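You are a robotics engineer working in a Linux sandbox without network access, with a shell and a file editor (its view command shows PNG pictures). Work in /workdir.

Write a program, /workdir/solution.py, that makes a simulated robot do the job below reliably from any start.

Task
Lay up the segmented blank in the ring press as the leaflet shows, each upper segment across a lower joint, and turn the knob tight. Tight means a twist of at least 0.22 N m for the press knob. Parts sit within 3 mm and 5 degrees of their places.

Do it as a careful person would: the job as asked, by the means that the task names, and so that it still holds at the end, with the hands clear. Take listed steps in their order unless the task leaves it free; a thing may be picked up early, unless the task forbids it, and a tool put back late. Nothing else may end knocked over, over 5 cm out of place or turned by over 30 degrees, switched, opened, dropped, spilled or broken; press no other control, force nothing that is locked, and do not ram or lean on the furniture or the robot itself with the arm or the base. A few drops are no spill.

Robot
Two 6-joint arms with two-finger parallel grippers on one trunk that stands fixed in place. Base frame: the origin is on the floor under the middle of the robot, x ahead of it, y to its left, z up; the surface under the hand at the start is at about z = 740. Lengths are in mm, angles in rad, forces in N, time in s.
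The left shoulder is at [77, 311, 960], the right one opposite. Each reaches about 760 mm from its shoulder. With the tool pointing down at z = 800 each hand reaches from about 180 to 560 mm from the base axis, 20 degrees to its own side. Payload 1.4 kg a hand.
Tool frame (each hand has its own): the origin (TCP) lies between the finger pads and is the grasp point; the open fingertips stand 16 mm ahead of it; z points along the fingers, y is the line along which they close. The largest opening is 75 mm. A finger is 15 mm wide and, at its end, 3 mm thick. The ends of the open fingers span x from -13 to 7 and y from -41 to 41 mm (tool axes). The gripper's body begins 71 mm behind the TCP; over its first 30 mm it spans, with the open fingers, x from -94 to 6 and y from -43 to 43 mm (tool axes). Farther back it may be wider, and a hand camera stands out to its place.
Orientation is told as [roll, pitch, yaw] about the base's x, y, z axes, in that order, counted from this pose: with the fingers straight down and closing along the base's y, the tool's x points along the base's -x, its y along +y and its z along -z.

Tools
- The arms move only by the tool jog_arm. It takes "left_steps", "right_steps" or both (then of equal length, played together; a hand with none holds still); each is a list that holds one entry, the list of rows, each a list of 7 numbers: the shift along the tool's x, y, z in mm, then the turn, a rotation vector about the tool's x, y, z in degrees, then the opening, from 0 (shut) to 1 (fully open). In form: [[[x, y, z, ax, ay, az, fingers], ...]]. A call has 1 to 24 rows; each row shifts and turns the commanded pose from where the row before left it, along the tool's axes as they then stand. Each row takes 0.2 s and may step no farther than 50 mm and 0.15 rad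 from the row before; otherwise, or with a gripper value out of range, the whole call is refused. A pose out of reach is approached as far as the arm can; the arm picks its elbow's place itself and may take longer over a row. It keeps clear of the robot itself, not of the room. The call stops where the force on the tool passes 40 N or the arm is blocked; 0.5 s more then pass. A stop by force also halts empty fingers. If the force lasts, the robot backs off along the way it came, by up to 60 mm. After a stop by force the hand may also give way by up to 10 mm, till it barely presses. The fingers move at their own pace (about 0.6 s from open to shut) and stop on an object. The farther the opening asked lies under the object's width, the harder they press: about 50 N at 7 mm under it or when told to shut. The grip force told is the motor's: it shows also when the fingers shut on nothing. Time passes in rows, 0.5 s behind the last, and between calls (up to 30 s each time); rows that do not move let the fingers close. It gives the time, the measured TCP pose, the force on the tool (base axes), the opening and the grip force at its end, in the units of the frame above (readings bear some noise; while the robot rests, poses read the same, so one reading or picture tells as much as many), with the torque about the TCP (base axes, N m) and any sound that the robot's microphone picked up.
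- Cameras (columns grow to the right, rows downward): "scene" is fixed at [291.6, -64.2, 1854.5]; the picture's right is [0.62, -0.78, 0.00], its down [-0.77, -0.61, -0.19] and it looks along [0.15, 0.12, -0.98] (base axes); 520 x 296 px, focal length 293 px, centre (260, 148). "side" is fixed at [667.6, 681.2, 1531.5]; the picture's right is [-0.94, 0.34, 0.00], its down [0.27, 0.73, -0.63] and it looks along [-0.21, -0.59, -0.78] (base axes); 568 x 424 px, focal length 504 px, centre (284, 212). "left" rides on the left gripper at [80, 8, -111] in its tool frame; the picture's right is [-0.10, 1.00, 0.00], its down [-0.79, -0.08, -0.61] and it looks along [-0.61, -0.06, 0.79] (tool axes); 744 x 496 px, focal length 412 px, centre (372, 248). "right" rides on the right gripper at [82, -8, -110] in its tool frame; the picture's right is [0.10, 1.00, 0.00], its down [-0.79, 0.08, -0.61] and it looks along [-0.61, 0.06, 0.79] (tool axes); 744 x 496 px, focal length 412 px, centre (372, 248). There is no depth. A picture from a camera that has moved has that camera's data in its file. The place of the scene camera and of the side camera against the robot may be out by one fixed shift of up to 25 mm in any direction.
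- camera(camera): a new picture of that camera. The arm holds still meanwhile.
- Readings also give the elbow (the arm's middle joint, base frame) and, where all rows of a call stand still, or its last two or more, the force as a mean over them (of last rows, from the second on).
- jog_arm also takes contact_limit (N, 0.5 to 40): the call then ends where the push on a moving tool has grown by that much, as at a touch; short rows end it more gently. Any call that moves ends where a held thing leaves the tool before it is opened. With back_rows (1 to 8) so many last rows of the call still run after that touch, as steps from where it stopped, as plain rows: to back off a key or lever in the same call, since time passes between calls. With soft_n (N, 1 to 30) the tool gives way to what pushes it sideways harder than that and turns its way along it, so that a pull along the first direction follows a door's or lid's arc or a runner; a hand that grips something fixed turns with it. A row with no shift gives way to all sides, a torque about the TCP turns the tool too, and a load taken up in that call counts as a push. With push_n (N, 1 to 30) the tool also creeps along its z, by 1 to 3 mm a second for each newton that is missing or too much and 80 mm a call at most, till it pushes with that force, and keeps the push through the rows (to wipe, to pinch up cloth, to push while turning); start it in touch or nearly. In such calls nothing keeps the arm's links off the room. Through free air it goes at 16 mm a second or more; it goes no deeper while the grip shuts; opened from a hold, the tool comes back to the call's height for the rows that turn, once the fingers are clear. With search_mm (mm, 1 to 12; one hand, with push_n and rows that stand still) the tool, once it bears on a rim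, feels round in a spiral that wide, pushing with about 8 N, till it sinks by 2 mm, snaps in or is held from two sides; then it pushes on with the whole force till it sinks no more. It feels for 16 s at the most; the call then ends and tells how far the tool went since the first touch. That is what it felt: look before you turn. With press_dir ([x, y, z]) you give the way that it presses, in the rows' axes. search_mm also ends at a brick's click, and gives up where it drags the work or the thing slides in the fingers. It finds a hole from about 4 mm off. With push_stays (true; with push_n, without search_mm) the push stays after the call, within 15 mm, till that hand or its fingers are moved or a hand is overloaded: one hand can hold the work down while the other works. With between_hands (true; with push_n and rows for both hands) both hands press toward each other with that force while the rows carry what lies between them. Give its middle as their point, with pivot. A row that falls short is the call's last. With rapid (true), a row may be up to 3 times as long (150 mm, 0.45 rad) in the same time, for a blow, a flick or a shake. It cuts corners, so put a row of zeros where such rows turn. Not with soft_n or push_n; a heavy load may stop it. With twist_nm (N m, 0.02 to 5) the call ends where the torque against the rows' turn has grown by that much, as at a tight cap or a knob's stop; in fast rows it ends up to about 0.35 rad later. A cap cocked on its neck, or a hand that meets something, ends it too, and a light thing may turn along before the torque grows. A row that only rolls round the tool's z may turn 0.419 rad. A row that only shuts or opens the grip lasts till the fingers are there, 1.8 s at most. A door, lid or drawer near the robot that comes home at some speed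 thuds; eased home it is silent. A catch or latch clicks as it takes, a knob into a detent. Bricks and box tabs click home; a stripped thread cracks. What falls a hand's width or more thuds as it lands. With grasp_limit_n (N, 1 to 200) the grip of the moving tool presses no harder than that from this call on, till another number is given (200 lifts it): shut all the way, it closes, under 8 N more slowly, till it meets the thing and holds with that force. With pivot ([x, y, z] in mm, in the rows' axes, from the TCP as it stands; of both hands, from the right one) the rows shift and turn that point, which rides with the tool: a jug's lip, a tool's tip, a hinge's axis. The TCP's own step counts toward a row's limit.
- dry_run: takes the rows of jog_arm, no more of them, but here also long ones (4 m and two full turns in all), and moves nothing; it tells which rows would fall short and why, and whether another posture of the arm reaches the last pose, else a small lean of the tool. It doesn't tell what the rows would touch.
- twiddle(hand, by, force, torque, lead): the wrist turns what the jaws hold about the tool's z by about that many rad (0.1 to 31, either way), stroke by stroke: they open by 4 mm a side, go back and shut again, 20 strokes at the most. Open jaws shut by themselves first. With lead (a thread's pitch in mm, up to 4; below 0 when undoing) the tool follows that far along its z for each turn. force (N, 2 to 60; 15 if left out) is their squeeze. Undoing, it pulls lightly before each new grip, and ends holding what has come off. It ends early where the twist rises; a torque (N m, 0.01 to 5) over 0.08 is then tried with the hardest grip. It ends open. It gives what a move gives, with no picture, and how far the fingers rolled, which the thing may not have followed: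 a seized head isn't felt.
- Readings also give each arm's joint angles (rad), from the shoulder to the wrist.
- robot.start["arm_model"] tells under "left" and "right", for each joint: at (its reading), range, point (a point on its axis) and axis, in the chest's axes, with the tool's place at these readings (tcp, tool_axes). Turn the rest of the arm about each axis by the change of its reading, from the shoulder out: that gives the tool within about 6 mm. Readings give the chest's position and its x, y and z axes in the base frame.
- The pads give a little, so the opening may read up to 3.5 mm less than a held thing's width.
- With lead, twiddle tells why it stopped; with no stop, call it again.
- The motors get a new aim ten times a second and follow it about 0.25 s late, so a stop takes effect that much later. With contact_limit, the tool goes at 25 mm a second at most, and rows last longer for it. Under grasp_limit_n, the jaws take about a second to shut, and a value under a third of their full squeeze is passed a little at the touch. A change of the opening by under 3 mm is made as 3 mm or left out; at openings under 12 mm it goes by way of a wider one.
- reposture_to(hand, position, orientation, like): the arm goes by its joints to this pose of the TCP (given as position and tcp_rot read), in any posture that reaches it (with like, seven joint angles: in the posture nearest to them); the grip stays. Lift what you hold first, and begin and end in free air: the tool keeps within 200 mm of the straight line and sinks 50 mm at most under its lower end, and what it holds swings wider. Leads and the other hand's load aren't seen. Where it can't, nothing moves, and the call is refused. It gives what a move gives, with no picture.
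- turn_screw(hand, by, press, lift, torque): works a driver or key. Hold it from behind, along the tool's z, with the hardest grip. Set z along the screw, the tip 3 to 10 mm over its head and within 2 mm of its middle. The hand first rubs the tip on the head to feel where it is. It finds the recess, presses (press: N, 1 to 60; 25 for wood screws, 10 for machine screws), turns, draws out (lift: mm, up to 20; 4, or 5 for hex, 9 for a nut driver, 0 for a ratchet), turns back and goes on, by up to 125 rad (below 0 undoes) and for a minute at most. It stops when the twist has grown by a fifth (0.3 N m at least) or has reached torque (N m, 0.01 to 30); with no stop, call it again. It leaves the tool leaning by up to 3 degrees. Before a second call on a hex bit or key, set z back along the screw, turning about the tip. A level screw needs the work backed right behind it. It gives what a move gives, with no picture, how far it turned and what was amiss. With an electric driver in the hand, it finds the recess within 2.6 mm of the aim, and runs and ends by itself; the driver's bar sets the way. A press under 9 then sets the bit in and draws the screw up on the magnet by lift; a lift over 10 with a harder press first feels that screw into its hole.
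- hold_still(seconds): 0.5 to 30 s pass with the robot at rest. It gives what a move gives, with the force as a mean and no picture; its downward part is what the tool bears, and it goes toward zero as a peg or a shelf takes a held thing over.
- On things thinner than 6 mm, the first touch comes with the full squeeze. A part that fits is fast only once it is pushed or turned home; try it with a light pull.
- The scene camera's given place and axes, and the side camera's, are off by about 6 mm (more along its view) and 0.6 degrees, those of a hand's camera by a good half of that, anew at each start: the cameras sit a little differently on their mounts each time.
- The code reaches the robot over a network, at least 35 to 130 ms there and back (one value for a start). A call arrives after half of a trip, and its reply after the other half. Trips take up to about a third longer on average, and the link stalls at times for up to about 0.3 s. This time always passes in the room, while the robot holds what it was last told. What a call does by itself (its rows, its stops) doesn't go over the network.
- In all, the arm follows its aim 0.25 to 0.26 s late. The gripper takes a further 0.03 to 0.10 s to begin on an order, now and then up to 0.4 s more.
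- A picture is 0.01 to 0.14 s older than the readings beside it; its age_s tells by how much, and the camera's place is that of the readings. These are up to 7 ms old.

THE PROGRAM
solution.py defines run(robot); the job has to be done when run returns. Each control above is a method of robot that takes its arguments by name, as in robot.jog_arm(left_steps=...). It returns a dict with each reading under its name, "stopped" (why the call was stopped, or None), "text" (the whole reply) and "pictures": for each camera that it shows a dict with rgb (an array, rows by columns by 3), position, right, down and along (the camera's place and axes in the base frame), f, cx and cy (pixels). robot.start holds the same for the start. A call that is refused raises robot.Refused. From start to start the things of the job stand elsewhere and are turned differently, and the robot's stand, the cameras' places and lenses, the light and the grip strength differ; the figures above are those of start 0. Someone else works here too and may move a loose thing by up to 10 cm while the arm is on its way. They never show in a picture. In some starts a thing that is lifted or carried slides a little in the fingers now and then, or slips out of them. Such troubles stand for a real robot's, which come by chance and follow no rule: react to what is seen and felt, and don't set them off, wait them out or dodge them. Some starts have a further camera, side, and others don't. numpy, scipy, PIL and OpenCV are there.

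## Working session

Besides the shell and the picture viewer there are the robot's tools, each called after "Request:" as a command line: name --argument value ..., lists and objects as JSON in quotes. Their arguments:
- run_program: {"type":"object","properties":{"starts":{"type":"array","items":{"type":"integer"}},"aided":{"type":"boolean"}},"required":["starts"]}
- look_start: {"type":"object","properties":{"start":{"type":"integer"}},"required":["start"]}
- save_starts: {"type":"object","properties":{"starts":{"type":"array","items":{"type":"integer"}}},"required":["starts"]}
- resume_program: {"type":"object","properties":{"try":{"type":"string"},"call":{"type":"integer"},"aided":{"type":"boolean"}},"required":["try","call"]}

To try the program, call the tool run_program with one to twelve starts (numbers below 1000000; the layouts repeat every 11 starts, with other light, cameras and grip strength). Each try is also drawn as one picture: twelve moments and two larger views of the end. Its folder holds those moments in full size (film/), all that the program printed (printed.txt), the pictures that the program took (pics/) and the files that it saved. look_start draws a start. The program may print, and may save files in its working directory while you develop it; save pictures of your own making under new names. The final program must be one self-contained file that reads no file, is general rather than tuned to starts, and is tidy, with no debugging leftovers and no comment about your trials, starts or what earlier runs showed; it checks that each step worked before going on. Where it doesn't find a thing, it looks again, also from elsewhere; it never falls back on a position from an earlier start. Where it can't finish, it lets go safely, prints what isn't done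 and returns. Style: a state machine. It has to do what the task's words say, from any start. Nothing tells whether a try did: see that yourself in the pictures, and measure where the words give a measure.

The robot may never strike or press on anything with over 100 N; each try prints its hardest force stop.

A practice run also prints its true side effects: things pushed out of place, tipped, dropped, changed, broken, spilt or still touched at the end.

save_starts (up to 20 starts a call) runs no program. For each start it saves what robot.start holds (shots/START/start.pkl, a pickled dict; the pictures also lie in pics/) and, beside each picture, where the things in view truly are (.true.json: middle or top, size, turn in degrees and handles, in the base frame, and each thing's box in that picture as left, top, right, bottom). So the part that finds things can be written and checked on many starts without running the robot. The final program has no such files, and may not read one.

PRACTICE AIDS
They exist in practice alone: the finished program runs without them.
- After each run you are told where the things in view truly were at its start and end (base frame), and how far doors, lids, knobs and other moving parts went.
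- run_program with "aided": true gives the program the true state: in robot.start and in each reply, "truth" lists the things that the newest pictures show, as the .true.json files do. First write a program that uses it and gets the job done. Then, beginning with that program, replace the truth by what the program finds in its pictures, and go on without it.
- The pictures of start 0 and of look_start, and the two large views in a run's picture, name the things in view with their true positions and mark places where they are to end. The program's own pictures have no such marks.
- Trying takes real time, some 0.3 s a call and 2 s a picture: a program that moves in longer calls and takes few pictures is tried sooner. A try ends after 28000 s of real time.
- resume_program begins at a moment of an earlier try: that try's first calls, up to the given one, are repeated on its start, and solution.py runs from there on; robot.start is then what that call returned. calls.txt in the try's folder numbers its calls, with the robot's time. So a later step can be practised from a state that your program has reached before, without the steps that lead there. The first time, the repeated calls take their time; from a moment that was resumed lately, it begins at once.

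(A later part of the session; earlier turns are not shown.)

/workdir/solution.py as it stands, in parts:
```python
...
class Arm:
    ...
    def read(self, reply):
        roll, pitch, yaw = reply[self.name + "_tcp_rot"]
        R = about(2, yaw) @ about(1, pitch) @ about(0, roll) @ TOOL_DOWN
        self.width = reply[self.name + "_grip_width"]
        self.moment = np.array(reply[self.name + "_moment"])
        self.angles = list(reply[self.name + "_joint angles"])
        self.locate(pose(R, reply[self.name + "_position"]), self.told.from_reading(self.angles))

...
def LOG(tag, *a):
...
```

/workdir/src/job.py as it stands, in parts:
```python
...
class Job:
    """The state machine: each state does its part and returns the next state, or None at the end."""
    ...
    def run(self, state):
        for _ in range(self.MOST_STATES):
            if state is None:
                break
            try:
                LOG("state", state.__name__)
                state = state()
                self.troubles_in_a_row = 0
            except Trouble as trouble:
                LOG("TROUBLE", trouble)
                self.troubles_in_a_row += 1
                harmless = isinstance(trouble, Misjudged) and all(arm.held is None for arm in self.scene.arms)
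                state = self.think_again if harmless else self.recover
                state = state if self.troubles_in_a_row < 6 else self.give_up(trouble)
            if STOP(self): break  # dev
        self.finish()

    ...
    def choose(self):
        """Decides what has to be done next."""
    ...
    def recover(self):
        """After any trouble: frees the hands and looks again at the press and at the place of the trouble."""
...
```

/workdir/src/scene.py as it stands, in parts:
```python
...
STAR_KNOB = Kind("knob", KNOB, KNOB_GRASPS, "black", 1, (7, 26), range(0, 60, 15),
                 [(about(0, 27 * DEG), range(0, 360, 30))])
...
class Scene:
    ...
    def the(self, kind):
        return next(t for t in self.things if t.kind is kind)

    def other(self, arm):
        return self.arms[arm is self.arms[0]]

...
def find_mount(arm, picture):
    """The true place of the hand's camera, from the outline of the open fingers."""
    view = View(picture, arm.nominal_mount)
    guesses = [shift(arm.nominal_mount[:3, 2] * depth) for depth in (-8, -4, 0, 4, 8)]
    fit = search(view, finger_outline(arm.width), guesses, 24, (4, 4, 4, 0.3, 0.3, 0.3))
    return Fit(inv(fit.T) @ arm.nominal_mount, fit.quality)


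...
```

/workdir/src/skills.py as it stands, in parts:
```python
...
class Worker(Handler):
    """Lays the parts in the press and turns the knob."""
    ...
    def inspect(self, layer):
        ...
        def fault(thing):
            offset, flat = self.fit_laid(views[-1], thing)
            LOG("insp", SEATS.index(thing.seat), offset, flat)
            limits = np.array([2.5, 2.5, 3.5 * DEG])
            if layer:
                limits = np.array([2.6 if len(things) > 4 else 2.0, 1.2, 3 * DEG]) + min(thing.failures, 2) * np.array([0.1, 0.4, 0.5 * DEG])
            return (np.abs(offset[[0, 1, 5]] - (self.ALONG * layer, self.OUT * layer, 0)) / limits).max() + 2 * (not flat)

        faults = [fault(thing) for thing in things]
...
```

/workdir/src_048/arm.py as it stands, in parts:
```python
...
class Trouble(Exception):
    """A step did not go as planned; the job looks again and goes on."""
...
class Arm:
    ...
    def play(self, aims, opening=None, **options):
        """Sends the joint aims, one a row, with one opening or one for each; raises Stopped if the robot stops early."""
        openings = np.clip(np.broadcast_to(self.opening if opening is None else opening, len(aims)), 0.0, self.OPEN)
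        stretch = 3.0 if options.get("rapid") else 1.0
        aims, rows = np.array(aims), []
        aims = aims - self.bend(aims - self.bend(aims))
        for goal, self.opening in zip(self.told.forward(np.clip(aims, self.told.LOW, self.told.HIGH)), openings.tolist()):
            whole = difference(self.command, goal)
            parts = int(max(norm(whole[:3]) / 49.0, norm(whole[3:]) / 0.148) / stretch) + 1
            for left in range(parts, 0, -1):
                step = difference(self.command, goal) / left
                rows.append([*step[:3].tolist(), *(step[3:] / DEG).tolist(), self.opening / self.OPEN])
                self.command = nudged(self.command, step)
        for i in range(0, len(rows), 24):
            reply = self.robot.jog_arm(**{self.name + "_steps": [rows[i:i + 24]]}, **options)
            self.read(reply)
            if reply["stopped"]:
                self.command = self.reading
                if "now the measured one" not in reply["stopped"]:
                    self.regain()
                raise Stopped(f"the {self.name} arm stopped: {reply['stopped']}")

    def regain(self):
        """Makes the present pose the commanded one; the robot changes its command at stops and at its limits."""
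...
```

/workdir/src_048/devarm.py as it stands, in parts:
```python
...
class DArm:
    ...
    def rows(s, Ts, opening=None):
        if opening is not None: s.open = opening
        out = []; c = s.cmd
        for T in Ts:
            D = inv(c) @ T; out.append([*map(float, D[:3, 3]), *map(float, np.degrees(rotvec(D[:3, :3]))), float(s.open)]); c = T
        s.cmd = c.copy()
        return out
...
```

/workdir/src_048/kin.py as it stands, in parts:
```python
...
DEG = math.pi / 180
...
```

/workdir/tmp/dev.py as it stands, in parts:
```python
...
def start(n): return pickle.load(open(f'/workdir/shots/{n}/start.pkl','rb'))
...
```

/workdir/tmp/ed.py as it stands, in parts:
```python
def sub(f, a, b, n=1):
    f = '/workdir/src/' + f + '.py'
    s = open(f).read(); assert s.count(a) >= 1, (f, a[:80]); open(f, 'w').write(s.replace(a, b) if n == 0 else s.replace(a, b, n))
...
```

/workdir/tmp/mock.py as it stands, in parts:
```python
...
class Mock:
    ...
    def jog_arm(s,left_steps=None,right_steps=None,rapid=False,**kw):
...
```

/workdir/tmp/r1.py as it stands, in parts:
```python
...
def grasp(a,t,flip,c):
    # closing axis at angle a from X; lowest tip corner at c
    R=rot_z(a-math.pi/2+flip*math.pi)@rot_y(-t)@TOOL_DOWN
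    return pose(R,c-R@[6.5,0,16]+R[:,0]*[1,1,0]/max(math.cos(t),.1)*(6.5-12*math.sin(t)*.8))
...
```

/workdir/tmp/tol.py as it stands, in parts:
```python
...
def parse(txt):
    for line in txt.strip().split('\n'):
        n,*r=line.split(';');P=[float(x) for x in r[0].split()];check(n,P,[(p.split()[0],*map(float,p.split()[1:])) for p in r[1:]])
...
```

```bash
cd /workdir/tmp; cat > e51.py <<'EOF'
from ed import *
sub('arm', '''            reply = self.robot.jog_arm(**{self.name + "_steps": [rows[i:i + 24]]}, **options)
''', '''            try:
                reply = self.robot.jog_arm(**{self.name + "_steps": [rows[i:i + 24]]}, **options)
            except self.robot.Refused as refusal:
                self.regain()
                raise Trouble(f"the {self.name} arm refused a move") from refusal
''')
sub('job', '''            except Trouble as trouble:
                LOG("TROUBLE", trouble)
''', '''            except (Trouble, ValueError, cv2.error) as trouble:
                LOG("TROUBLE", trouble)
''')
sub('skills', '''            limits = np.array([2.5, 2.5, 3.5 * DEG])
            if layer:
                limits = np.array([2.6 if len(things) > 4 else 2.0, 1.2, 3 * DEG]) + min(thing.failures, 2) * np.array([0.1, 0.4, 0.5 * DEG])
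''', '''            limits = np.array([2.5, 2.5, 3.5 * DEG])
            if layer:
                limits = np.array([2.6 if len(things) > 4 else 2.0, 1.2, 3 * DEG])
                limits += min(thing.failures, 2) * np.array([0.1, 0.4, 0.5 * DEG])
''')
EOF
python3 e51.py; cd ..
cat > src/head.txt <<'EOF'
"""Lays up the segmented blank in the ring press and turns the knob tight.

Everything is found with the hand cameras, by fitting the outlines of the known shapes to their pictures.
The class Job is the state machine:

    calibrate -> survey -> choose -> search | inspect | draw_press | rake | take_hook -> hook | nudge
                                   | pick -> put_down | lay_segment | lay_plate | start_knob
                                   | tighten -> finish

Each step is checked by sight or by the fingers and leads back to choose; trouble leads there through recover.
Lengths are in mm, and poses are 4 x 4 matrices in the base frame unless another frame is named.
"""
EOF
cat > src/tail.txt <<'EOF'


def run(robot):
    worker = Worker(robot)
    for arm in worker.arms:
        arm.mount = find_mount(arm, robot.start["pictures"][arm.name]).T
    job = Job(worker)
    job.run(job.calibrate)
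EOF
cat > final.sh <<'EOF'
#!/bin/sh
cd /workdir
cat src/head.txt src/kin.py src/vis.py src/shapes.py src/arm.py src/colour.py src/grasp.py src/scene.py src/plan.py src/choose.py src/skills.py src/job.py src/tail.txt | grep -vE '^\s*LOG\(|# dev$' > solution.py
EOF
chmod +x final.sh; ./final.sh; python3 -m py_compile solution.py && echo ok; python3 -m pyflakes solution.py 2>&1 | head; grep -nE "LOG|REC\b|PROBE|SEATS|dev\b|pickle|open\(" solution.py; awk 'length>128{print FILENAME":"NR": "length}' solution.py; wc solution.py; grep -n "#" solution.py | grep -v -- "-----"; sed -n 60,160p src/kin.py
```

```text
ok
python3.13: No module named pyflakes
solution.py:1235: 129
solution.py:1255: 133
solution.py:1411: 133
solution.py:1455: 135
solution.py:1507: 130
solution.py:1568: 138
solution.py:1706: 129
solution.py:1773: 132
solution.py:1851: 131
solution.py:1864: 135
solution.py:1875: 130
solution.py:2139: 129
solution.py:2618: 131
  2788  17381 142501 solution.py
393:        profile = 5.2 * np.sqrt(level) * (profile / level) ** 2.1  # The lens blurs light, not its code values.
592:    # What the readings miss: six joint offsets and the wrist's sag (degrees), and the shift of the arm's base (mm).
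595:    # Per joint: the lead that overcomes friction in a steady move, and the threshold, gain
596:    # and scatter of its answer to a pulse of one row.
962:# The leaflet's steps; angles count anticlockwise from the side of the press that is farthest from the robot.
1350:# Furniture: the robot's own bench in the base frame; mat, leaflet stand, boards and cloth around the press's home.
2114:    # Where an upper segment is aimed (mm along the ring and outwards from its seat): turning the knob drags
2115:    # the ring a little clockwise, and the segments need some play between them.
2117:    # How far (degrees from the rod's end) the knob runs before it nears the hub, and before it can get tight.

def lifted(T, height):
    return shift(height * UP) @ T


def inv(T):
    Rt = np.swapaxes(T[..., :3, :3], -1, -2)
    return pose(Rt, -(Rt @ T[..., :3, 3:])[..., 0])


def rigid(T):
    """The pose freed of rounding errors."""
    return pose(rot(rotvec(T[:3, :3])), T[:3, 3])


def apply(T, pts):
    """Points under one pose, or under each pose of a stack."""
    pts = np.asarray(pts, float)
    if T.ndim == 2:
        return pts @ T[:3, :3].T + T[:3, 3]
    return pts @ np.swapaxes(T[..., :3, :3], -1, -2) + T[..., None, :3, 3]


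def nudged(T, step):
    return T @ pose(rot(step[3:]), step[:3])


def turned(T, degrees):
    """The pose, or one pose for each angle, turned about its own z."""
    return T @ pose(about(2, np.asarray(degrees) * DEG))


def difference(T, goal):
    """The step, in the axes of T, that leads to goal."""
    D = inv(T) @ goal
    return np.r_[D[:3, 3], rotvec(D[:3, :3])]


def yaw_of(T):
    return math.atan2(T[1, 0], T[0, 0])


def tilt_of(T):
    return math.acos(min(1.0, abs(T[2, 2])))


def tool_pose(p, yaw=0.0, tilt=0.0, spin=0.0):
    """Fingers down, tipped forward by tilt towards the heading yaw and spun about their own axis (degrees)."""
    return pose(about(2, yaw * DEG) @ about(1, -tilt * DEG) @ TOOL_DOWN @ about(2, spin * DEG), p)


class Kinematics:
    """One arm; its joints are azimuth, shoulder, elbow, wrist pitch, wrist lean and roll."""
    SHOULDER, UPPER, FORE, WRIST, STRAIGHT = 20.0, 264.0, 252.2, 74.0, 0.240
    TCP = np.array([44.0, 0.0, 166.3])
    LOW = np.array([-2.5, -1.535, 0.33, -1.535, -1.535, -2.059])
    HIGH = np.array([2.5, 2.059, 3.054, 1.535, 1.535, 2.059])

    def __init__(self, side):
        self.side = side
        self.base = np.array([60.0, 300.0 * side, 960.0])

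    def from_reading(self, q):
        s = self.side
        return np.array([-s * q[0], q[1], q[3], q[4], s * (q[5] - math.pi / 2), -s * q[6]])

    def forward(self, q):
        az, shoulder, elbow, wrist, lean, roll = np.moveaxis(q, -1, 0)
        links = ((self.UPPER, shoulder), (self.FORE, shoulder + elbow - self.STRAIGHT),
                 (self.WRIST, shoulder + elbow + wrist))
        r = self.SHOULDER + sum(length * np.sin(a) for length, a in links)
        z = sum(length * np.cos(a) for length, a in links)
        R = about(2, az) @ about(1, links[2][1]) @ about(0, -lean) @ about(2, roll)
        return pose(R, self.base + np.stack([r * np.cos(az), r * np.sin(az), z], -1) + R @ self.TCP)

    def inverse(self, T):
        """Elbow-up joints for the poses; NaN where they lie out of reach."""
        R = T[..., :3, :3]
        w = T[..., :3, 3] - R @ self.TCP - self.base
        az = np.arctan2(w[..., 1], w[..., 0])
        L = about(2, -az) @ R
        lean = np.arcsin(np.clip(L[..., 1, 2], -1, 1))
        pitch = (np.arctan2(L[..., 0, 2], L[..., 2, 2]) + 1.0) % (2 * math.pi) - 1.0
        roll = np.arctan2(L[..., 1, 0], L[..., 1, 1])
        r = np.hypot(w[..., 0], w[..., 1]) - self.SHOULDER - self.WRIST * np.sin(pitch)
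        z = w[..., 2] - self.WRIST * np.cos(pitch)
        c = (r * r + z * z - self.UPPER ** 2 - self.FORE ** 2) / (2 * self.UPPER * self.FORE)
        bend = np.where(np.abs(c) <= 1, np.arccos(np.clip(c, -1, 1)), np.nan)
        shoulder = np.arctan2(r, z) - np.arctan2(self.FORE * np.sin(bend), self.UPPER + self.FORE * c)
        elbow = bend + self.STRAIGHT
        return np.stack([az, shoulder, elbow, pitch - shoulder - elbow, lean, roll], -1)

    def jacobian(self, q):
        """Shift of the TCP and turn of the tool, in base axes, for a small step of each joint."""
        T, moved = self.forward(q), self.forward(q + 1e-5 * np.eye(6))
        return np.c_[moved[:, :3, 3] - T[:3, 3], rotvec(moved[:, :3, :3] @ T[:3, :3].T)].T / 1e-5

    def ease(self, q):
        """How far (degrees) the joints are from their limits; the bend of the elbow counts about half."""
        low = (q - self.LOW) * [1, 1, 0.56, 1, 1, 1]
        return np.nan_to_num(np.minimum(low, self.HIGH - q).min(-1) / DEG, nan=-90.0)
```

```bash
cd /workdir; sed -n '1,/^class View/p' src/vis.py; sed -n '/^class Outline/,$p' src/vis.py; cat > tmp/unused.py <<'EOF'
import ast,collections,re
s=open('/workdir/solution.py').read();t=ast.parse(s)
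loads=collections.Counter()
for n in ast.walk(t):
    if isinstance(n,ast.Name) and isinstance(n.ctx,ast.Load): loads[n.id]+=1
    if isinstance(n,ast.Attribute) and isinstance(n.ctx,ast.Load): loads[n.attr]+=1
import builtins
stores=set()
for n in ast.walk(t):
    if isinstance(n,(ast.FunctionDef,ast.ClassDef)):
        stores.add(n.name)
        if not loads[n.name] and not n.name.startswith('__'): print('unused def',n.name,n.lineno)
    if isinstance(n,ast.Attribute) and isinstance(n.ctx,ast.Store) and not loads[n.attr]: print('unused attr',n.attr,n.lineno)
    if isinstance(n,ast.Name) and isinstance(n.ctx,ast.Store):
        stores.add(n.id)
        if not loads[n.id] and n.id!='_': print('unused name',n.id,n.lineno)
    if isinstance(n,ast.arg): stores.add(n.arg)
    if isinstance(n,ast.ExceptHandler) and n.name: stores.add(n.name)
    if isinstance(n,(ast.Import,ast.ImportFrom)):
        for a in n.names:
            stores.add(a.asname or a.name)
            if not loads[a.asname or a.name]: print('unused import',a.name)
for n in ast.walk(t):
    if isinstance(n,ast.Name) and isinstance(n.ctx,ast.Load) and n.id not in stores and not hasattr(builtins,n.id): print('undefined',n.id,n.lineno)
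    if isinstance(n,ast.FunctionDef):
        L={x.id for x in ast.walk(n) if isinstance(x,ast.Name) and isinstance(x.ctx,ast.Load)}
        S={x.id for x in ast.walk(n) if isinstance(x,ast.Name) and isinstance(x.ctx,ast.Store)}|{a.arg for a in n.args.args}
        for v in S-L-{'_','self'}: print('unused local',n.name,v,n.lineno)
import symtable
def walk(tb):
    for sy in tb.get_symbols():
        if sy.is_global() and sy.is_referenced() and sy.get_name() not in G and not hasattr(builtins,sy.get_name()): print('bad global',sy.get_name(),tb.get_name())
    for c in tb.get_children(): walk(c)
top=symtable.symtable(s,'s','exec');G={x.get_name() for x in top.get_symbols() if x.is_assigned() or x.is_imported() or x.is_namespace()};walk(top)
EOF
python3 tmp/unused.py
```

```text
# --------------------------------------------------------------------------- bodies

class Solid:
    """A convex body: the points p with normals @ p <= limits."""

    def __init__(self, corners):
        self.corners = np.asarray(corners, float)
        planes = np.unique(np.round(ConvexHull(self.corners).equations, 5), axis=0)
        self.normals, self.limits = planes[:, :3], -planes[:, 3]

    def hides(self, eye, pts, grow):
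        room = self.limits + grow - self.normals @ eye
        rate = (pts - eye) @ self.normals.T
        t = room / np.where(np.abs(rate) < 1e-9, 1e-9, rate)
        enter = np.where(rate < 0, t, 0.0).max(1)
        leave = np.where(rate < 0, 1.0, t).min(1)
        return enter < np.minimum(leave, 1.0)

    def distance(self, pts):
        """At most the true distance; below zero inside."""
        return (pts @ self.normals.T - self.limits).max(-1)

    def surface(self, spacing):
        """The corners and points all over the faces."""
        pts = [self.corners]
        for a, b, c in self.corners[ConvexHull(self.corners).simplices]:
            n = int(2 * norm(np.array([b - a, c - b, a - c])).max() / spacing) + 1
            i, j = np.triu_indices(n + 1)
            pts.append(a + (np.outer(i, b - c) + np.outer(j, c - a)) / n)
        pts = np.concatenate(pts)
        return pts[np.unique(np.round(pts / spacing), axis=0, return_index=True)[1]]


def circle(radius, n, z, turn=0.0):
    a = turn + 2 * math.pi * np.arange(n) / n
    return np.c_[radius * np.cos(a), radius * np.sin(a), np.full(n, float(z))]


def at_height(pts, z):
    return np.c_[pts[:, :2], np.full(len(pts), float(z))]


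def loop(pts):
    return np.stack([pts, np.roll(pts, -1, 0)], 1)


def prism(outline, z0, z1):
    return Solid(np.r_[at_height(outline, z0), at_height(outline, z1)])


def box(x, y, z):
    return Solid(list(itertools.product(x, y, z)))


class Shape:
    """Solids, sharp edges, and upright cylinders (x, y, radius, z0, z1) whose outline depends on the view."""

    def __init__(self, solids, edges, cylinders=()):
        self.solids, self.edges, self.cylinders = solids, np.concatenate(edges), cylinders
        rims = [circle(r, 8, z) + [x, y, 0] for x, y, r, z0, z1 in cylinders for z in np.arange(z1, z0, -6.0)]
        lines = [np.linspace(a, b, int(norm(b - a) / 7) + 2) for a, b in self.edges]
        dots = np.concatenate([s.corners for s in solids] + rims + lines)
        self.dots = dots[np.unique(np.round(dots / 4.0), axis=0, return_index=True)[1]]
        self.corners = np.concatenate([s.corners for s in solids]) if solids else self.dots
        self.middle = (self.corners.min(0) + self.corners.max(0)) / 2
        self.radius = norm(self.corners - self.middle).max()

    def outline(self, eye):
        edges = [self.edges]
        for x, y, radius, z0, z1 in self.cylinders:
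            spread = math.acos(min(1.0, radius / max(math.hypot(eye[0] - x, eye[1] - y), 1e-6)))
            for a in math.atan2(eye[1] - y, eye[0] - x) + np.array([-spread, spread]):
                edges.append([[(x + radius * math.cos(a), y + radius * math.sin(a), z) for z in (z0, z1)]])
        return np.concatenate(edges)


def hidden(eye, pts, bodies):
    """Which points lie behind any of the bodies, given as (solids, pose, growth)."""
    out = np.zeros(len(pts), bool)
    for solids, T, grow in bodies:
        Ti = inv(T)
        e, p = apply(Ti, eye), apply(Ti, pts)
        for s in solids:
            out |= s.hides(e, p, grow)
    return out


# --------------------------------------------------------------------------- poses from picture edges

class View:
class Outline:
    """Points along those edges of a shape that a view can see."""

    def __init__(self, view, shape, T, others=(), step=4.0):
        C = inv(view.T) @ T
        eye = inv(C)[:3, 3]
        edges = shape.outline(eye)
        ends = apply(C, edges)
        uv = view.pixels(ends)
        length = np.where(ends[:, :, 2].min(1) > 15, np.minimum(norm(uv[:, 1] - uv[:, 0]) / step, 150), 0)
        marks = np.r_[0, np.cumsum(length)]
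        at = np.arange(0.5, marks[-1])
        line = np.searchsorted(marks, at) - 1
        along = edges[line, 1] - edges[line, 0]
        pts = edges[line, 0] + along * ((at - marks[line]) / length[line])[:, None]
        keep = ~hidden(eye, pts, [(shape.solids, np.eye(4), -0.12)])
        self.possible = max(int(keep.sum()), 1)
        keep[keep] = view.sees(apply(T, pts[keep]), others)
        self.view, self.pts, self.line, self.along = view, pts[keep], line[keep], unit(along[keep])

    def __len__(self):
        return len(self.pts)

    def seen_at(self, T):
        """Pixels, edge normals in the picture, and camera-frame points."""
        C = inv(self.view.T) @ T
        p = apply(C, self.pts)
        uv = self.view.pixels(p)
        d = unit(self.view.pixels(p + 0.1 * self.along @ C[:3, :3].T) - uv)
        return uv, np.c_[-d[:, 1], d[:, 0]], p

    def match(self, T, reach):
        """For each point the offset (px) of the likeliest picture edge within reach, and its strength (0 to 1)."""
        uv, normal, _ = self.seen_at(T)
        steps = np.arange(-math.ceil(reach) - 1.0, math.ceil(reach) + 1.25, 0.5)
        side = np.c_[normal[:, 1], -normal[:, 0]]
        spots = uv[:, None, None] + normal[:, None, None] * steps[None, :, None, None]
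        spots = spots + side[:, None, None] * np.array([-1.5, 0.0, 1.5])[None, None, :, None]
        profile = self.view.sample(self.view.smooth, spots).mean(2) + 8.0
        level = profile.mean(1, keepdims=True)
        profile = 5.2 * np.sqrt(level) * (profile / level) ** 2.1  # The lens blurs light, not its code values.
        g = np.sqrt(((profile[:, 2:] - profile[:, :-2]) ** 2).mean(2))
        a, b, c = g[:, :-2], g[:, 1:-1], g[:, 2:]
        offset = steps[2:-2] + 0.25 * np.clip((a - c) / np.minimum(a - 2 * b + c, -1e-6), -1, 1)
        strength = np.where((b >= a) & (b > c), b * b / (b * b + 10.0), 0.0)
        best = (strength * np.sqrt(b) * np.exp(-1.5 * (offset / reach) ** 2)).argmax(1)
        rows = np.arange(len(uv))
        return offset[rows, best], strength[rows, best]

    def slopes(self, T):
        """How the points move along their normals with a shift and a turn of the shape (its own axes)."""
        uv, normal, p = self.seen_at(T)
        v = self.view
        g = np.c_[normal * v.f, -((uv - v.centre) * normal).sum(1)] / p[:, 2:]
        g = g @ (v.T[:3, :3].T @ T[:3, :3])
        return np.c_[g, np.cross(self.pts, g)]

    def best_shift(self, T, reach):
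        """The shift of the outline by up to reach pixels that meets the most edges, and their mean strength."""
        uv, normal, _ = self.seen_at(T)
        maps, (w, h) = self.view.edge_maps(), self.view.size
        bins = np.round(np.arctan2(normal[:, 1], normal[:, 0]) / math.pi * View.BINS).astype(int) % View.BINS
        total = np.zeros((2 * reach + 1, 2 * reach + 1), np.float32)
        for (u, v), k in zip(np.round(uv).astype(int).tolist(), bins.tolist()):
            u0, u1, v0, v1 = max(u - reach, 0), min(u + reach + 1, w), max(v - reach, 0), min(v + reach + 1, h)
            total[v0 - v + reach:v1 - v + reach, u0 - u + reach:u1 - u + reach] += maps[k][v0:v1, u0:u1]
        v, u = np.unravel_index(total.argmax(), total.shape)
        return np.array([u - reach, v - reach]), total[v, u] / (len(uv) + 4)


class Fit:
    """A pose found from edges: quality is the share of the seen outline that lies on picture edges."""

    def __init__(self, T, quality=0.0, seen=0.0):
        self.T, self.quality, self.seen = T, quality, seen


def belief(T, spread, axes):
    """Information matrix, in the axes of T, of six standard deviations (mm, degrees) in the given axes."""
    A = np.kron(np.eye(2), axes.T @ T[:3, :3]) / (np.array(spread) * np.repeat([1.0, DEG], 3))[:, None]
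    return A.T @ A


def refine(view, shape, T, spread, others=(), axes=WORLD, expected=None, reaches=(6, 4.5, 3, 2.2, 1.6, 1.6)):
    """Fits the pose T of a shape to the picture; spread tells how far from the expected pose it may lie."""
    expected = T if expected is None else expected
    prior = belief(expected, spread, axes)
    for i, reach in enumerate(reaches):
        if i % 2 == 0:
            outlines = [o for o in (Outline(v, shape, T, others) for v in (view, *view.companions)) if len(o) > 3]
        if sum(map(len, outlines)) < 10:
            return Fit(expected)
        offset, strength = np.concatenate([o.match(T, reach) for o in outlines], 1)
        J = np.concatenate([o.slopes(T) for o in outlines])
        pull, move = difference(T, expected), np.zeros(6)
        for scale in (0.8 * reach, 0.5 * reach, 0.35 * reach):
            w = strength / (1 + ((offset - J @ move) / scale) ** 2) ** 2
            move = np.linalg.solve(J.T @ (J * w[:, None]) + prior, J.T @ (w * offset) + prior @ pull)
        T = nudged(T, move)
    quality = (strength * np.exp(-0.5 * ((offset - J @ move) / 0.7) ** 2)).sum() / (len(offset) + 3)
    return Fit(rigid(T), float(quality), len(offset) / sum(o.possible for o in outlines))


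def search(view, shape, guesses, reach, spread, others=(), axes=WORLD, keep=3):
    """The best fit, starting from each guess shifted across the picture by up to reach pixels."""
    ranked = []
    for guess in guesses:
        outline = Outline(view, shape, guess, others, 7.0)
        if len(outline) >= 6:
            offset, score = outline.best_shift(guess, reach)
            ranked.append((score, view.slid(shape, guess, offset), guess))
    ranked.sort(key=lambda entry: -entry[0])
    fits = [refine(view, shape, T, spread, others, axes, guess) for _, T, guess in ranked[:keep]]
    return max(fits, key=lambda fit: fit.quality, default=Fit(guesses[0]))
unused import linear_sum_assignment
unused attr moment 641
unused local stroke knob 2467
```

```bash
cd /workdir; ls; ls src; cat final.sh; grep -n "linear_sum_assignment" src/*; grep -n "moment" src/*; grep -n "def stroke" -A40 src/skills.py; cat tmp/ed.py
```

```text
__pycache__
build.sh
final.sh
pics
runs
shots
sol_033.py
sol_044.py
sol_048.py
solution.py
src
src_015
src_016
src_017
src_018
src_020
src_021
src_030
src_033
src_033A
src_044B
src_048
src_pre_rim
start0
tmp
arm.py
choose.py
colour.py
devarm.py
grasp.py
head.txt
job.py
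kin.py
plan.py
scene.py
shapes.py
skills.py
tail.txt
vis.py
#!/bin/sh
cd /workdir
cat src/head.txt src/kin.py src/vis.py src/shapes.py src/arm.py src/colour.py src/grasp.py src/scene.py src/plan.py src/choose.py src/skills.py src/job.py src/tail.txt | grep -vE '^\s*LOG\(|# dev$' > solution.py
src/kin.py:7:from scipy.optimize import least_squares, linear_sum_assignment
src/arm.py:76:        self.moment = np.array(reply[self.name + "_moment"])
src/devarm.py:13:        s.q = s.kin.from_reading(r[n + '_joint angles']); s.F = np.array(r[n + '_wrist_force']); s.M = np.array(r[n + '_moment'])
src/skills.py:664:            LOG("TWIST", stop, arm.moment * 100)
740:    def stroke(self, arm, degrees):
741-        """One stroke at the knob with a light grip; tells whether the twist has stopped it, and a slow second try too.
742-
743-        The strokes are quick while the knob runs freely, which gives the upper ring the least time to creep.
744-        """
745-        knob, helper = self.scene.the(STAR_KNOB), self.scene.other(arm)
746-        pace = dict(step=90, rapid=True) if self.turned + degrees < self.FREE_TURN else dict(step=36, twist_nm=self.TWIST)
747-        room_to = self.turned + max(degrees - 15, 16)
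748-        try:
749-            arm.grip(0.0, grasp_limit_n=self.KNOB_GRIP)
750-            if not self.turn_knob(arm, degrees, 0.0, release=KNOB_OPENING, **pace):
751-                return False
752-            helper.command, before = helper.reading, self.turned
753-            tight = (before < room_to and self.turn_knob(arm, 20, 0.0, step=9, opening=0.0, twist_nm=self.TWIST)
754-                     and self.turned < before + 4.5)
755-            LOG("again", self.turned - before, arm.width)
756-            if not tight:
757-                helper.bear_down(self.STEADYING_FORCE)
758-            return tight
759-        finally:
760-            arm.grip(KNOB_OPENING, grasp_limit_n=200)
761-
762-    def tighten(self, arm, G, start, length, prop):
763-        """Turns the knob down till it is tight; as it nears the hub, the other hand steadies the plate at the pose prop."""
764-        scene, knob, helper = self.scene, self.scene.the(STAR_KNOB), self.scene.other(arm)
765-        LOG("STROKES", arm.name, round(tilt_of(G) / DEG), start, length)
766-
767-        def tool(turn, up=1.5):
768-            return pose(about(2, yaw_of(scene.press.T) + turn * DEG), knob.p + up * UP) @ G
769-
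770-        self.travel(arm, tool(start, 25), KNOB_OPENING)
771-        self.sight_knob(arm)
772-        arm.line(tool(start))
773-        heights = []
774-        while len(heights) < 8 or heights[-1] < heights[-8] - 0.5:
775-            if helper not in self.busy and self.turned + length > self.IDLE_TURN:
776-                self.steady(helper, prop)
777-            elif helper in self.busy: PROBE(helper, "stroke")  # dev
778-            offset = self.sight_knob(arm)
779-            heights.append(offset[2])
780-            turn, place, before = start - (start + 12 - offset[5] / DEG) % 60 + 12, knob.p, self.turned
def sub(f, a, b, n=1):
    f = '/workdir/src/' + f + '.py'
    s = open(f).read(); assert s.count(a) >= 1, (f, a[:80]); open(f, 'w').write(s.replace(a, b) if n == 0 else s.replace(a, b, n))
def between(f, a, b, new):
    """replace from the start of a up to (not including) b; b None = end of file"""
    f = '/workdir/src/' + f + '.py'
    s = open(f).read(); i = s.index(a); j = len(s) if b is None else s.index(b, i + 1); open(f, 'w').write(s[:i] + new + s[j:])
```

```bash
cd /workdir/tmp; python3 - <<'E'
from ed import *
sub('kin','from scipy.optimize import least_squares, linear_sum_assignment','from scipy.optimize import least_squares')
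sub('arm','        self.moment = np.array(reply[self.name + "_moment"])\n','')
sub('skills','LOG("TWIST", stop, arm.moment * 100)','LOG("TWIST", stop)')
sub('skills','        knob, helper = self.scene.the(STAR_KNOB), self.scene.other(arm)\n        pace =','        helper = self.scene.other(arm)\n        pace =')
E
cd ..; grep -n "moment" src/*.py | grep -v devarm; cat build.sh; cat tmp/lm.py | head -150; diff -r src_048 src
```

```text
#!/bin/sh
cd /workdir; cat src/kin.py src/vis.py src/shapes.py src/arm.py src/colour.py src/grasp.py src/scene.py src/plan.py src/choose.py src/skills.py src/job.py "$@" > solution.py
# logic mock: ideal robot, perception stubbed, offline scene
import sys;sys.path.insert(0,'/workdir/tmp')
import mock,runpy,os,pickle,time,numpy as np
def go(n,tail):
    os.makedirs(f'/tmp/mock/start{n}',exist_ok=True);os.chdir(f'/tmp/mock/start{n}');open('log.txt','w')
    g={};exec(compile(open('/workdir/solution.py').read(),'solution.py','exec'),g);m=mock.Mock(n)
    Fit=g['Fit'];g['search']=lambda v,s,gs,*a,**k:Fit(gs[0],.9,1.);g['refine']=lambda v,s,T,*a,**k:Fit(T,.9,1.);g['find_mount']=lambda a,p:Fit(a.mount)
    L0=g['LOG'];g['LOG']=lambda t,*a:None if a and isinstance(a[0],g['View']) else L0(t,*a)
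    g['save']=lambda *a:None;g['LIMIT'][0]=3000
    def cal(W):
        S=W.scene;off,P=pickle.load(open(f'/workdir/tmp/off{n}.pkl','rb'));S.press=g['Thing'](g['RING_PRESS'],P);S.given=S.home=P;K={k.name:k for k in g['PARTS']}
        S.things=[g['Thing'](K[k],T,t) for k,T,t in pickle.load(open(f'/workdir/tmp/scene{n}.pkl','rb'))];return True
    g['Mover'].calibrate=cal;g['Scene'].take_stock=lambda s,v:None
    lo=g['Mover'].look_over
    def look_over(W,spot,forget=0,vary=0):
        lo(W,spot,0,vary)
        for t in W.scene.loose:
            if np.linalg.norm((t.p-spot)[:2])<30 and 0.5<abs(t.T[2,2])<.95:
                R=t.T[:3,:3]@g['about'](1,np.pi*(t.T[2,2]<0));t.T=g['pose'](g['about'](2,g['yaw_of'](R)),(*t.p[:2],760))
    g['Mover'].look_over=look_over
    grip=g['Arm'].grip;want=[0]
    def gr(a,o,**k):
        grip(a,o,**k)
        if o==0 and want[0]: a.fake=want[0];want[0]=0
        elif o>0: a.fake=None
        if getattr(a,'fake',None): a.width=a.fake
    rd=g['Arm'].read
    def read(a,r):
        rd(a,r)
        if getattr(a,'fake',None): a.width=a.fake
    g['Arm'].grip=gr;g['Arm'].read=read
    down=g['Handler'].reach_down
    def rdn(W,arm,thing,G,opening): down(W,arm,thing,G,opening);want[0]=8 if thing is W.scene.press else opening-17
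    g['Handler'].reach_down=rdn
    def fl(W,v,t): t.T=W.scene.press.T@t.seat.near(out=.5*t.seat.layer);return np.array([0,.5*t.seat.layer,0,0,0,0]),True
    g['Worker'].fit_laid=fl;g['Arm'].bear_down=lambda a,f:None
    tk=g['Worker'].turn_knob
    def turn(W,arm,deg,sink,**k):
        if W.turned>1880: return True
        r=tk(W,arm,deg,0.,**k);want[0]=36;return r
    g['Worker'].turn_knob=turn
    line=g['Arm'].line;g['Arm'].line=lambda a,T,step=10.: None if step==3 else line(a,T,step)
    sk=g['Worker'].sight_knob
    def sight_knob(W,arm):
        o=sk(W,arm);o[2]=7-W.turned/288;return o
    g['Worker'].sight_knob=sight_knob
    g['Worker'].stays_on=lambda W,arm:True
    t0=time.time();g['run'](m);print('mock',n,'t %.0f calls %d pics %d cpu %.0f'%(m.t,m.calls,m.pics,time.time()-t0))
for n in sys.argv[1:]: go(int(n),None)
diff -r src_048/arm.py src/arm.py
76d75
<         self.moment = np.array(reply[self.name + "_moment"])
110c109,113
<             reply = self.robot.jog_arm(**{self.name + "_steps": [rows[i:i + 24]]}, **options)
---
>             try:
>                 reply = self.robot.jog_arm(**{self.name + "_steps": [rows[i:i + 24]]}, **options)
>             except self.robot.Refused as refusal:
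>                 self.regain()
>                 raise Trouble(f"the {self.name} arm refused a move") from refusal
Only in src: head.txt
diff -r src_048/job.py src/job.py
13c13,14
<         self.inspected, self.tight, self.undone = set(), False, "the work took too many steps"
---
>         self.inspected, self.disturbed = set(), False
>         self.tight, self.undone = False, "the work took too many steps"
25c26
<             except Trouble as trouble:
---
>             except (Trouble, ValueError, cv2.error) as trouble:
81c82,83
<         if kind in (MAPLE, PADAUK, TOP_PLATE) and kind not in self.inspected and not any(t.kind is kind for t in scene.laid):
---
>         begun = any(t.kind is kind for t in scene.laid)
>         if kind in (MAPLE, PADAUK, TOP_PLATE) and kind not in self.inspected and (self.disturbed or not begun):
174a177,178
>         """Checks the segments before another sort goes on them, and after any trouble."""
>         self.transfer, self.spot = None, self.scene.press.p
176a181
>             self.disturbed = False
243c248
<                 scene.forget([arm.held])
---
>                 scene.lose([arm.held])
245d249
<                 scene.unseen[:] = 1.0
259c263
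<         self.transfer, self.searches = None, 0
---
>         self.transfer, self.searches, self.disturbed = None, 0, True
diff -r src_048/kin.py src/kin.py
7c7
< from scipy.optimize import least_squares, linear_sum_assignment
---
> from scipy.optimize import least_squares
diff -r src_048/scene.py src/scene.py
154a155,159
>     def lose(self, things):
>         """Forgets things that may have gone anywhere."""
>         self.forget(things)
>         self.unseen[:] = 1.0
> 
296a302,309
> 
>     def bare(self, all_colours, seat):
>         """Whether the views show other colours than those of its segment where the top of that should be."""
>         top, hits = apply(self.press.T @ seat.T, np.mgrid[-14:15:7, -7:8:7, THICK / 2:THICK:THICK].reshape(3, -1).T), []
>         for colours in all_colours:
>             u, v = np.round(colours.view.project(top[colours.view.sees(top, [self.press.body])])).astype(int).T
>             hits += colours.masks[seat.kind.material][v, u].tolist()
>         return len(hits) > 8 and np.mean(hits) < 0.5
diff -r src_048/skills.py src/skills.py
364,366c364,369
<     # Degrees from the rod's end: how far the knob runs before it nears the hub, how far before it can get tight,
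<     # and how far it has run.
<     IDLE_TURN, FREE_TURN, turned = 980.0, 1850.0, 0.0
---
>     # How far (degrees from the rod's end) the knob runs before it nears the hub, and before it can get tight.
>     IDLE_TURN, FREE_TURN = 980.0, 1850.0
> 
>     def __init__(self, robot):
>         super().__init__(robot)
>         self.turned, self.losses = 0.0, 0
457c460
<         thing.T, offset = fit.T, difference(place, fit.T)
---
>         thing.T, thing.trust, offset = fit.T, fit.quality, difference(place, fit.T)
530c533
<         """Looks at a layer with both cameras and frees the seat of the segment that sits worst; tells whether all sit."""
---
>         """Looks at a layer with both cameras and tells whether all of it sits; if not, frees the seats that need work."""
539a543
>         things, colours = [t for t in scene.laid if t.seat.layer == layer], [scene.colours(view) for view in views]
541d544
<         things = [t for t in scene.laid if t.seat.layer == layer]
548c551,552
<                 limits = np.array([2.6 if len(things) == 8 else 2.0, 1.2, 3 * DEG]) + min(thing.failures, 2) * np.array([0.1, 0.4, 0.5 * DEG])
---
>                 limits = np.array([2.6 if len(things) > 4 else 2.0, 1.2, 3 * DEG])
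>                 limits += min(thing.failures, 2) * np.array([0.1, 0.4, 0.5 * DEG])
551a556,562
>         gone = [t for t in things if layer and (t.trust < 0.5 - 0.04 * self.losses or scene.bare(colours, t.seat))]
>         if gone:
>             LOG("GONE", *[SEATS.index(t.seat) for t in gone])
>             self.losses += 1
>             scene.lose(gone)
>             self.look_over_press(arm)
>             return False
653c664
<             LOG("TWIST", stop, arm.moment * 100)
---
>             LOG("TWIST", stop)
734c745
<         knob, helper = self.scene.the(STAR_KNOB), self.scene.other(arm)
---
>         helper = self.scene.other(arm)
743c754
<                      and self.turned < before + 8)
---
>                      and self.turned < before + 4.5)
Only in src: tail.txt
```

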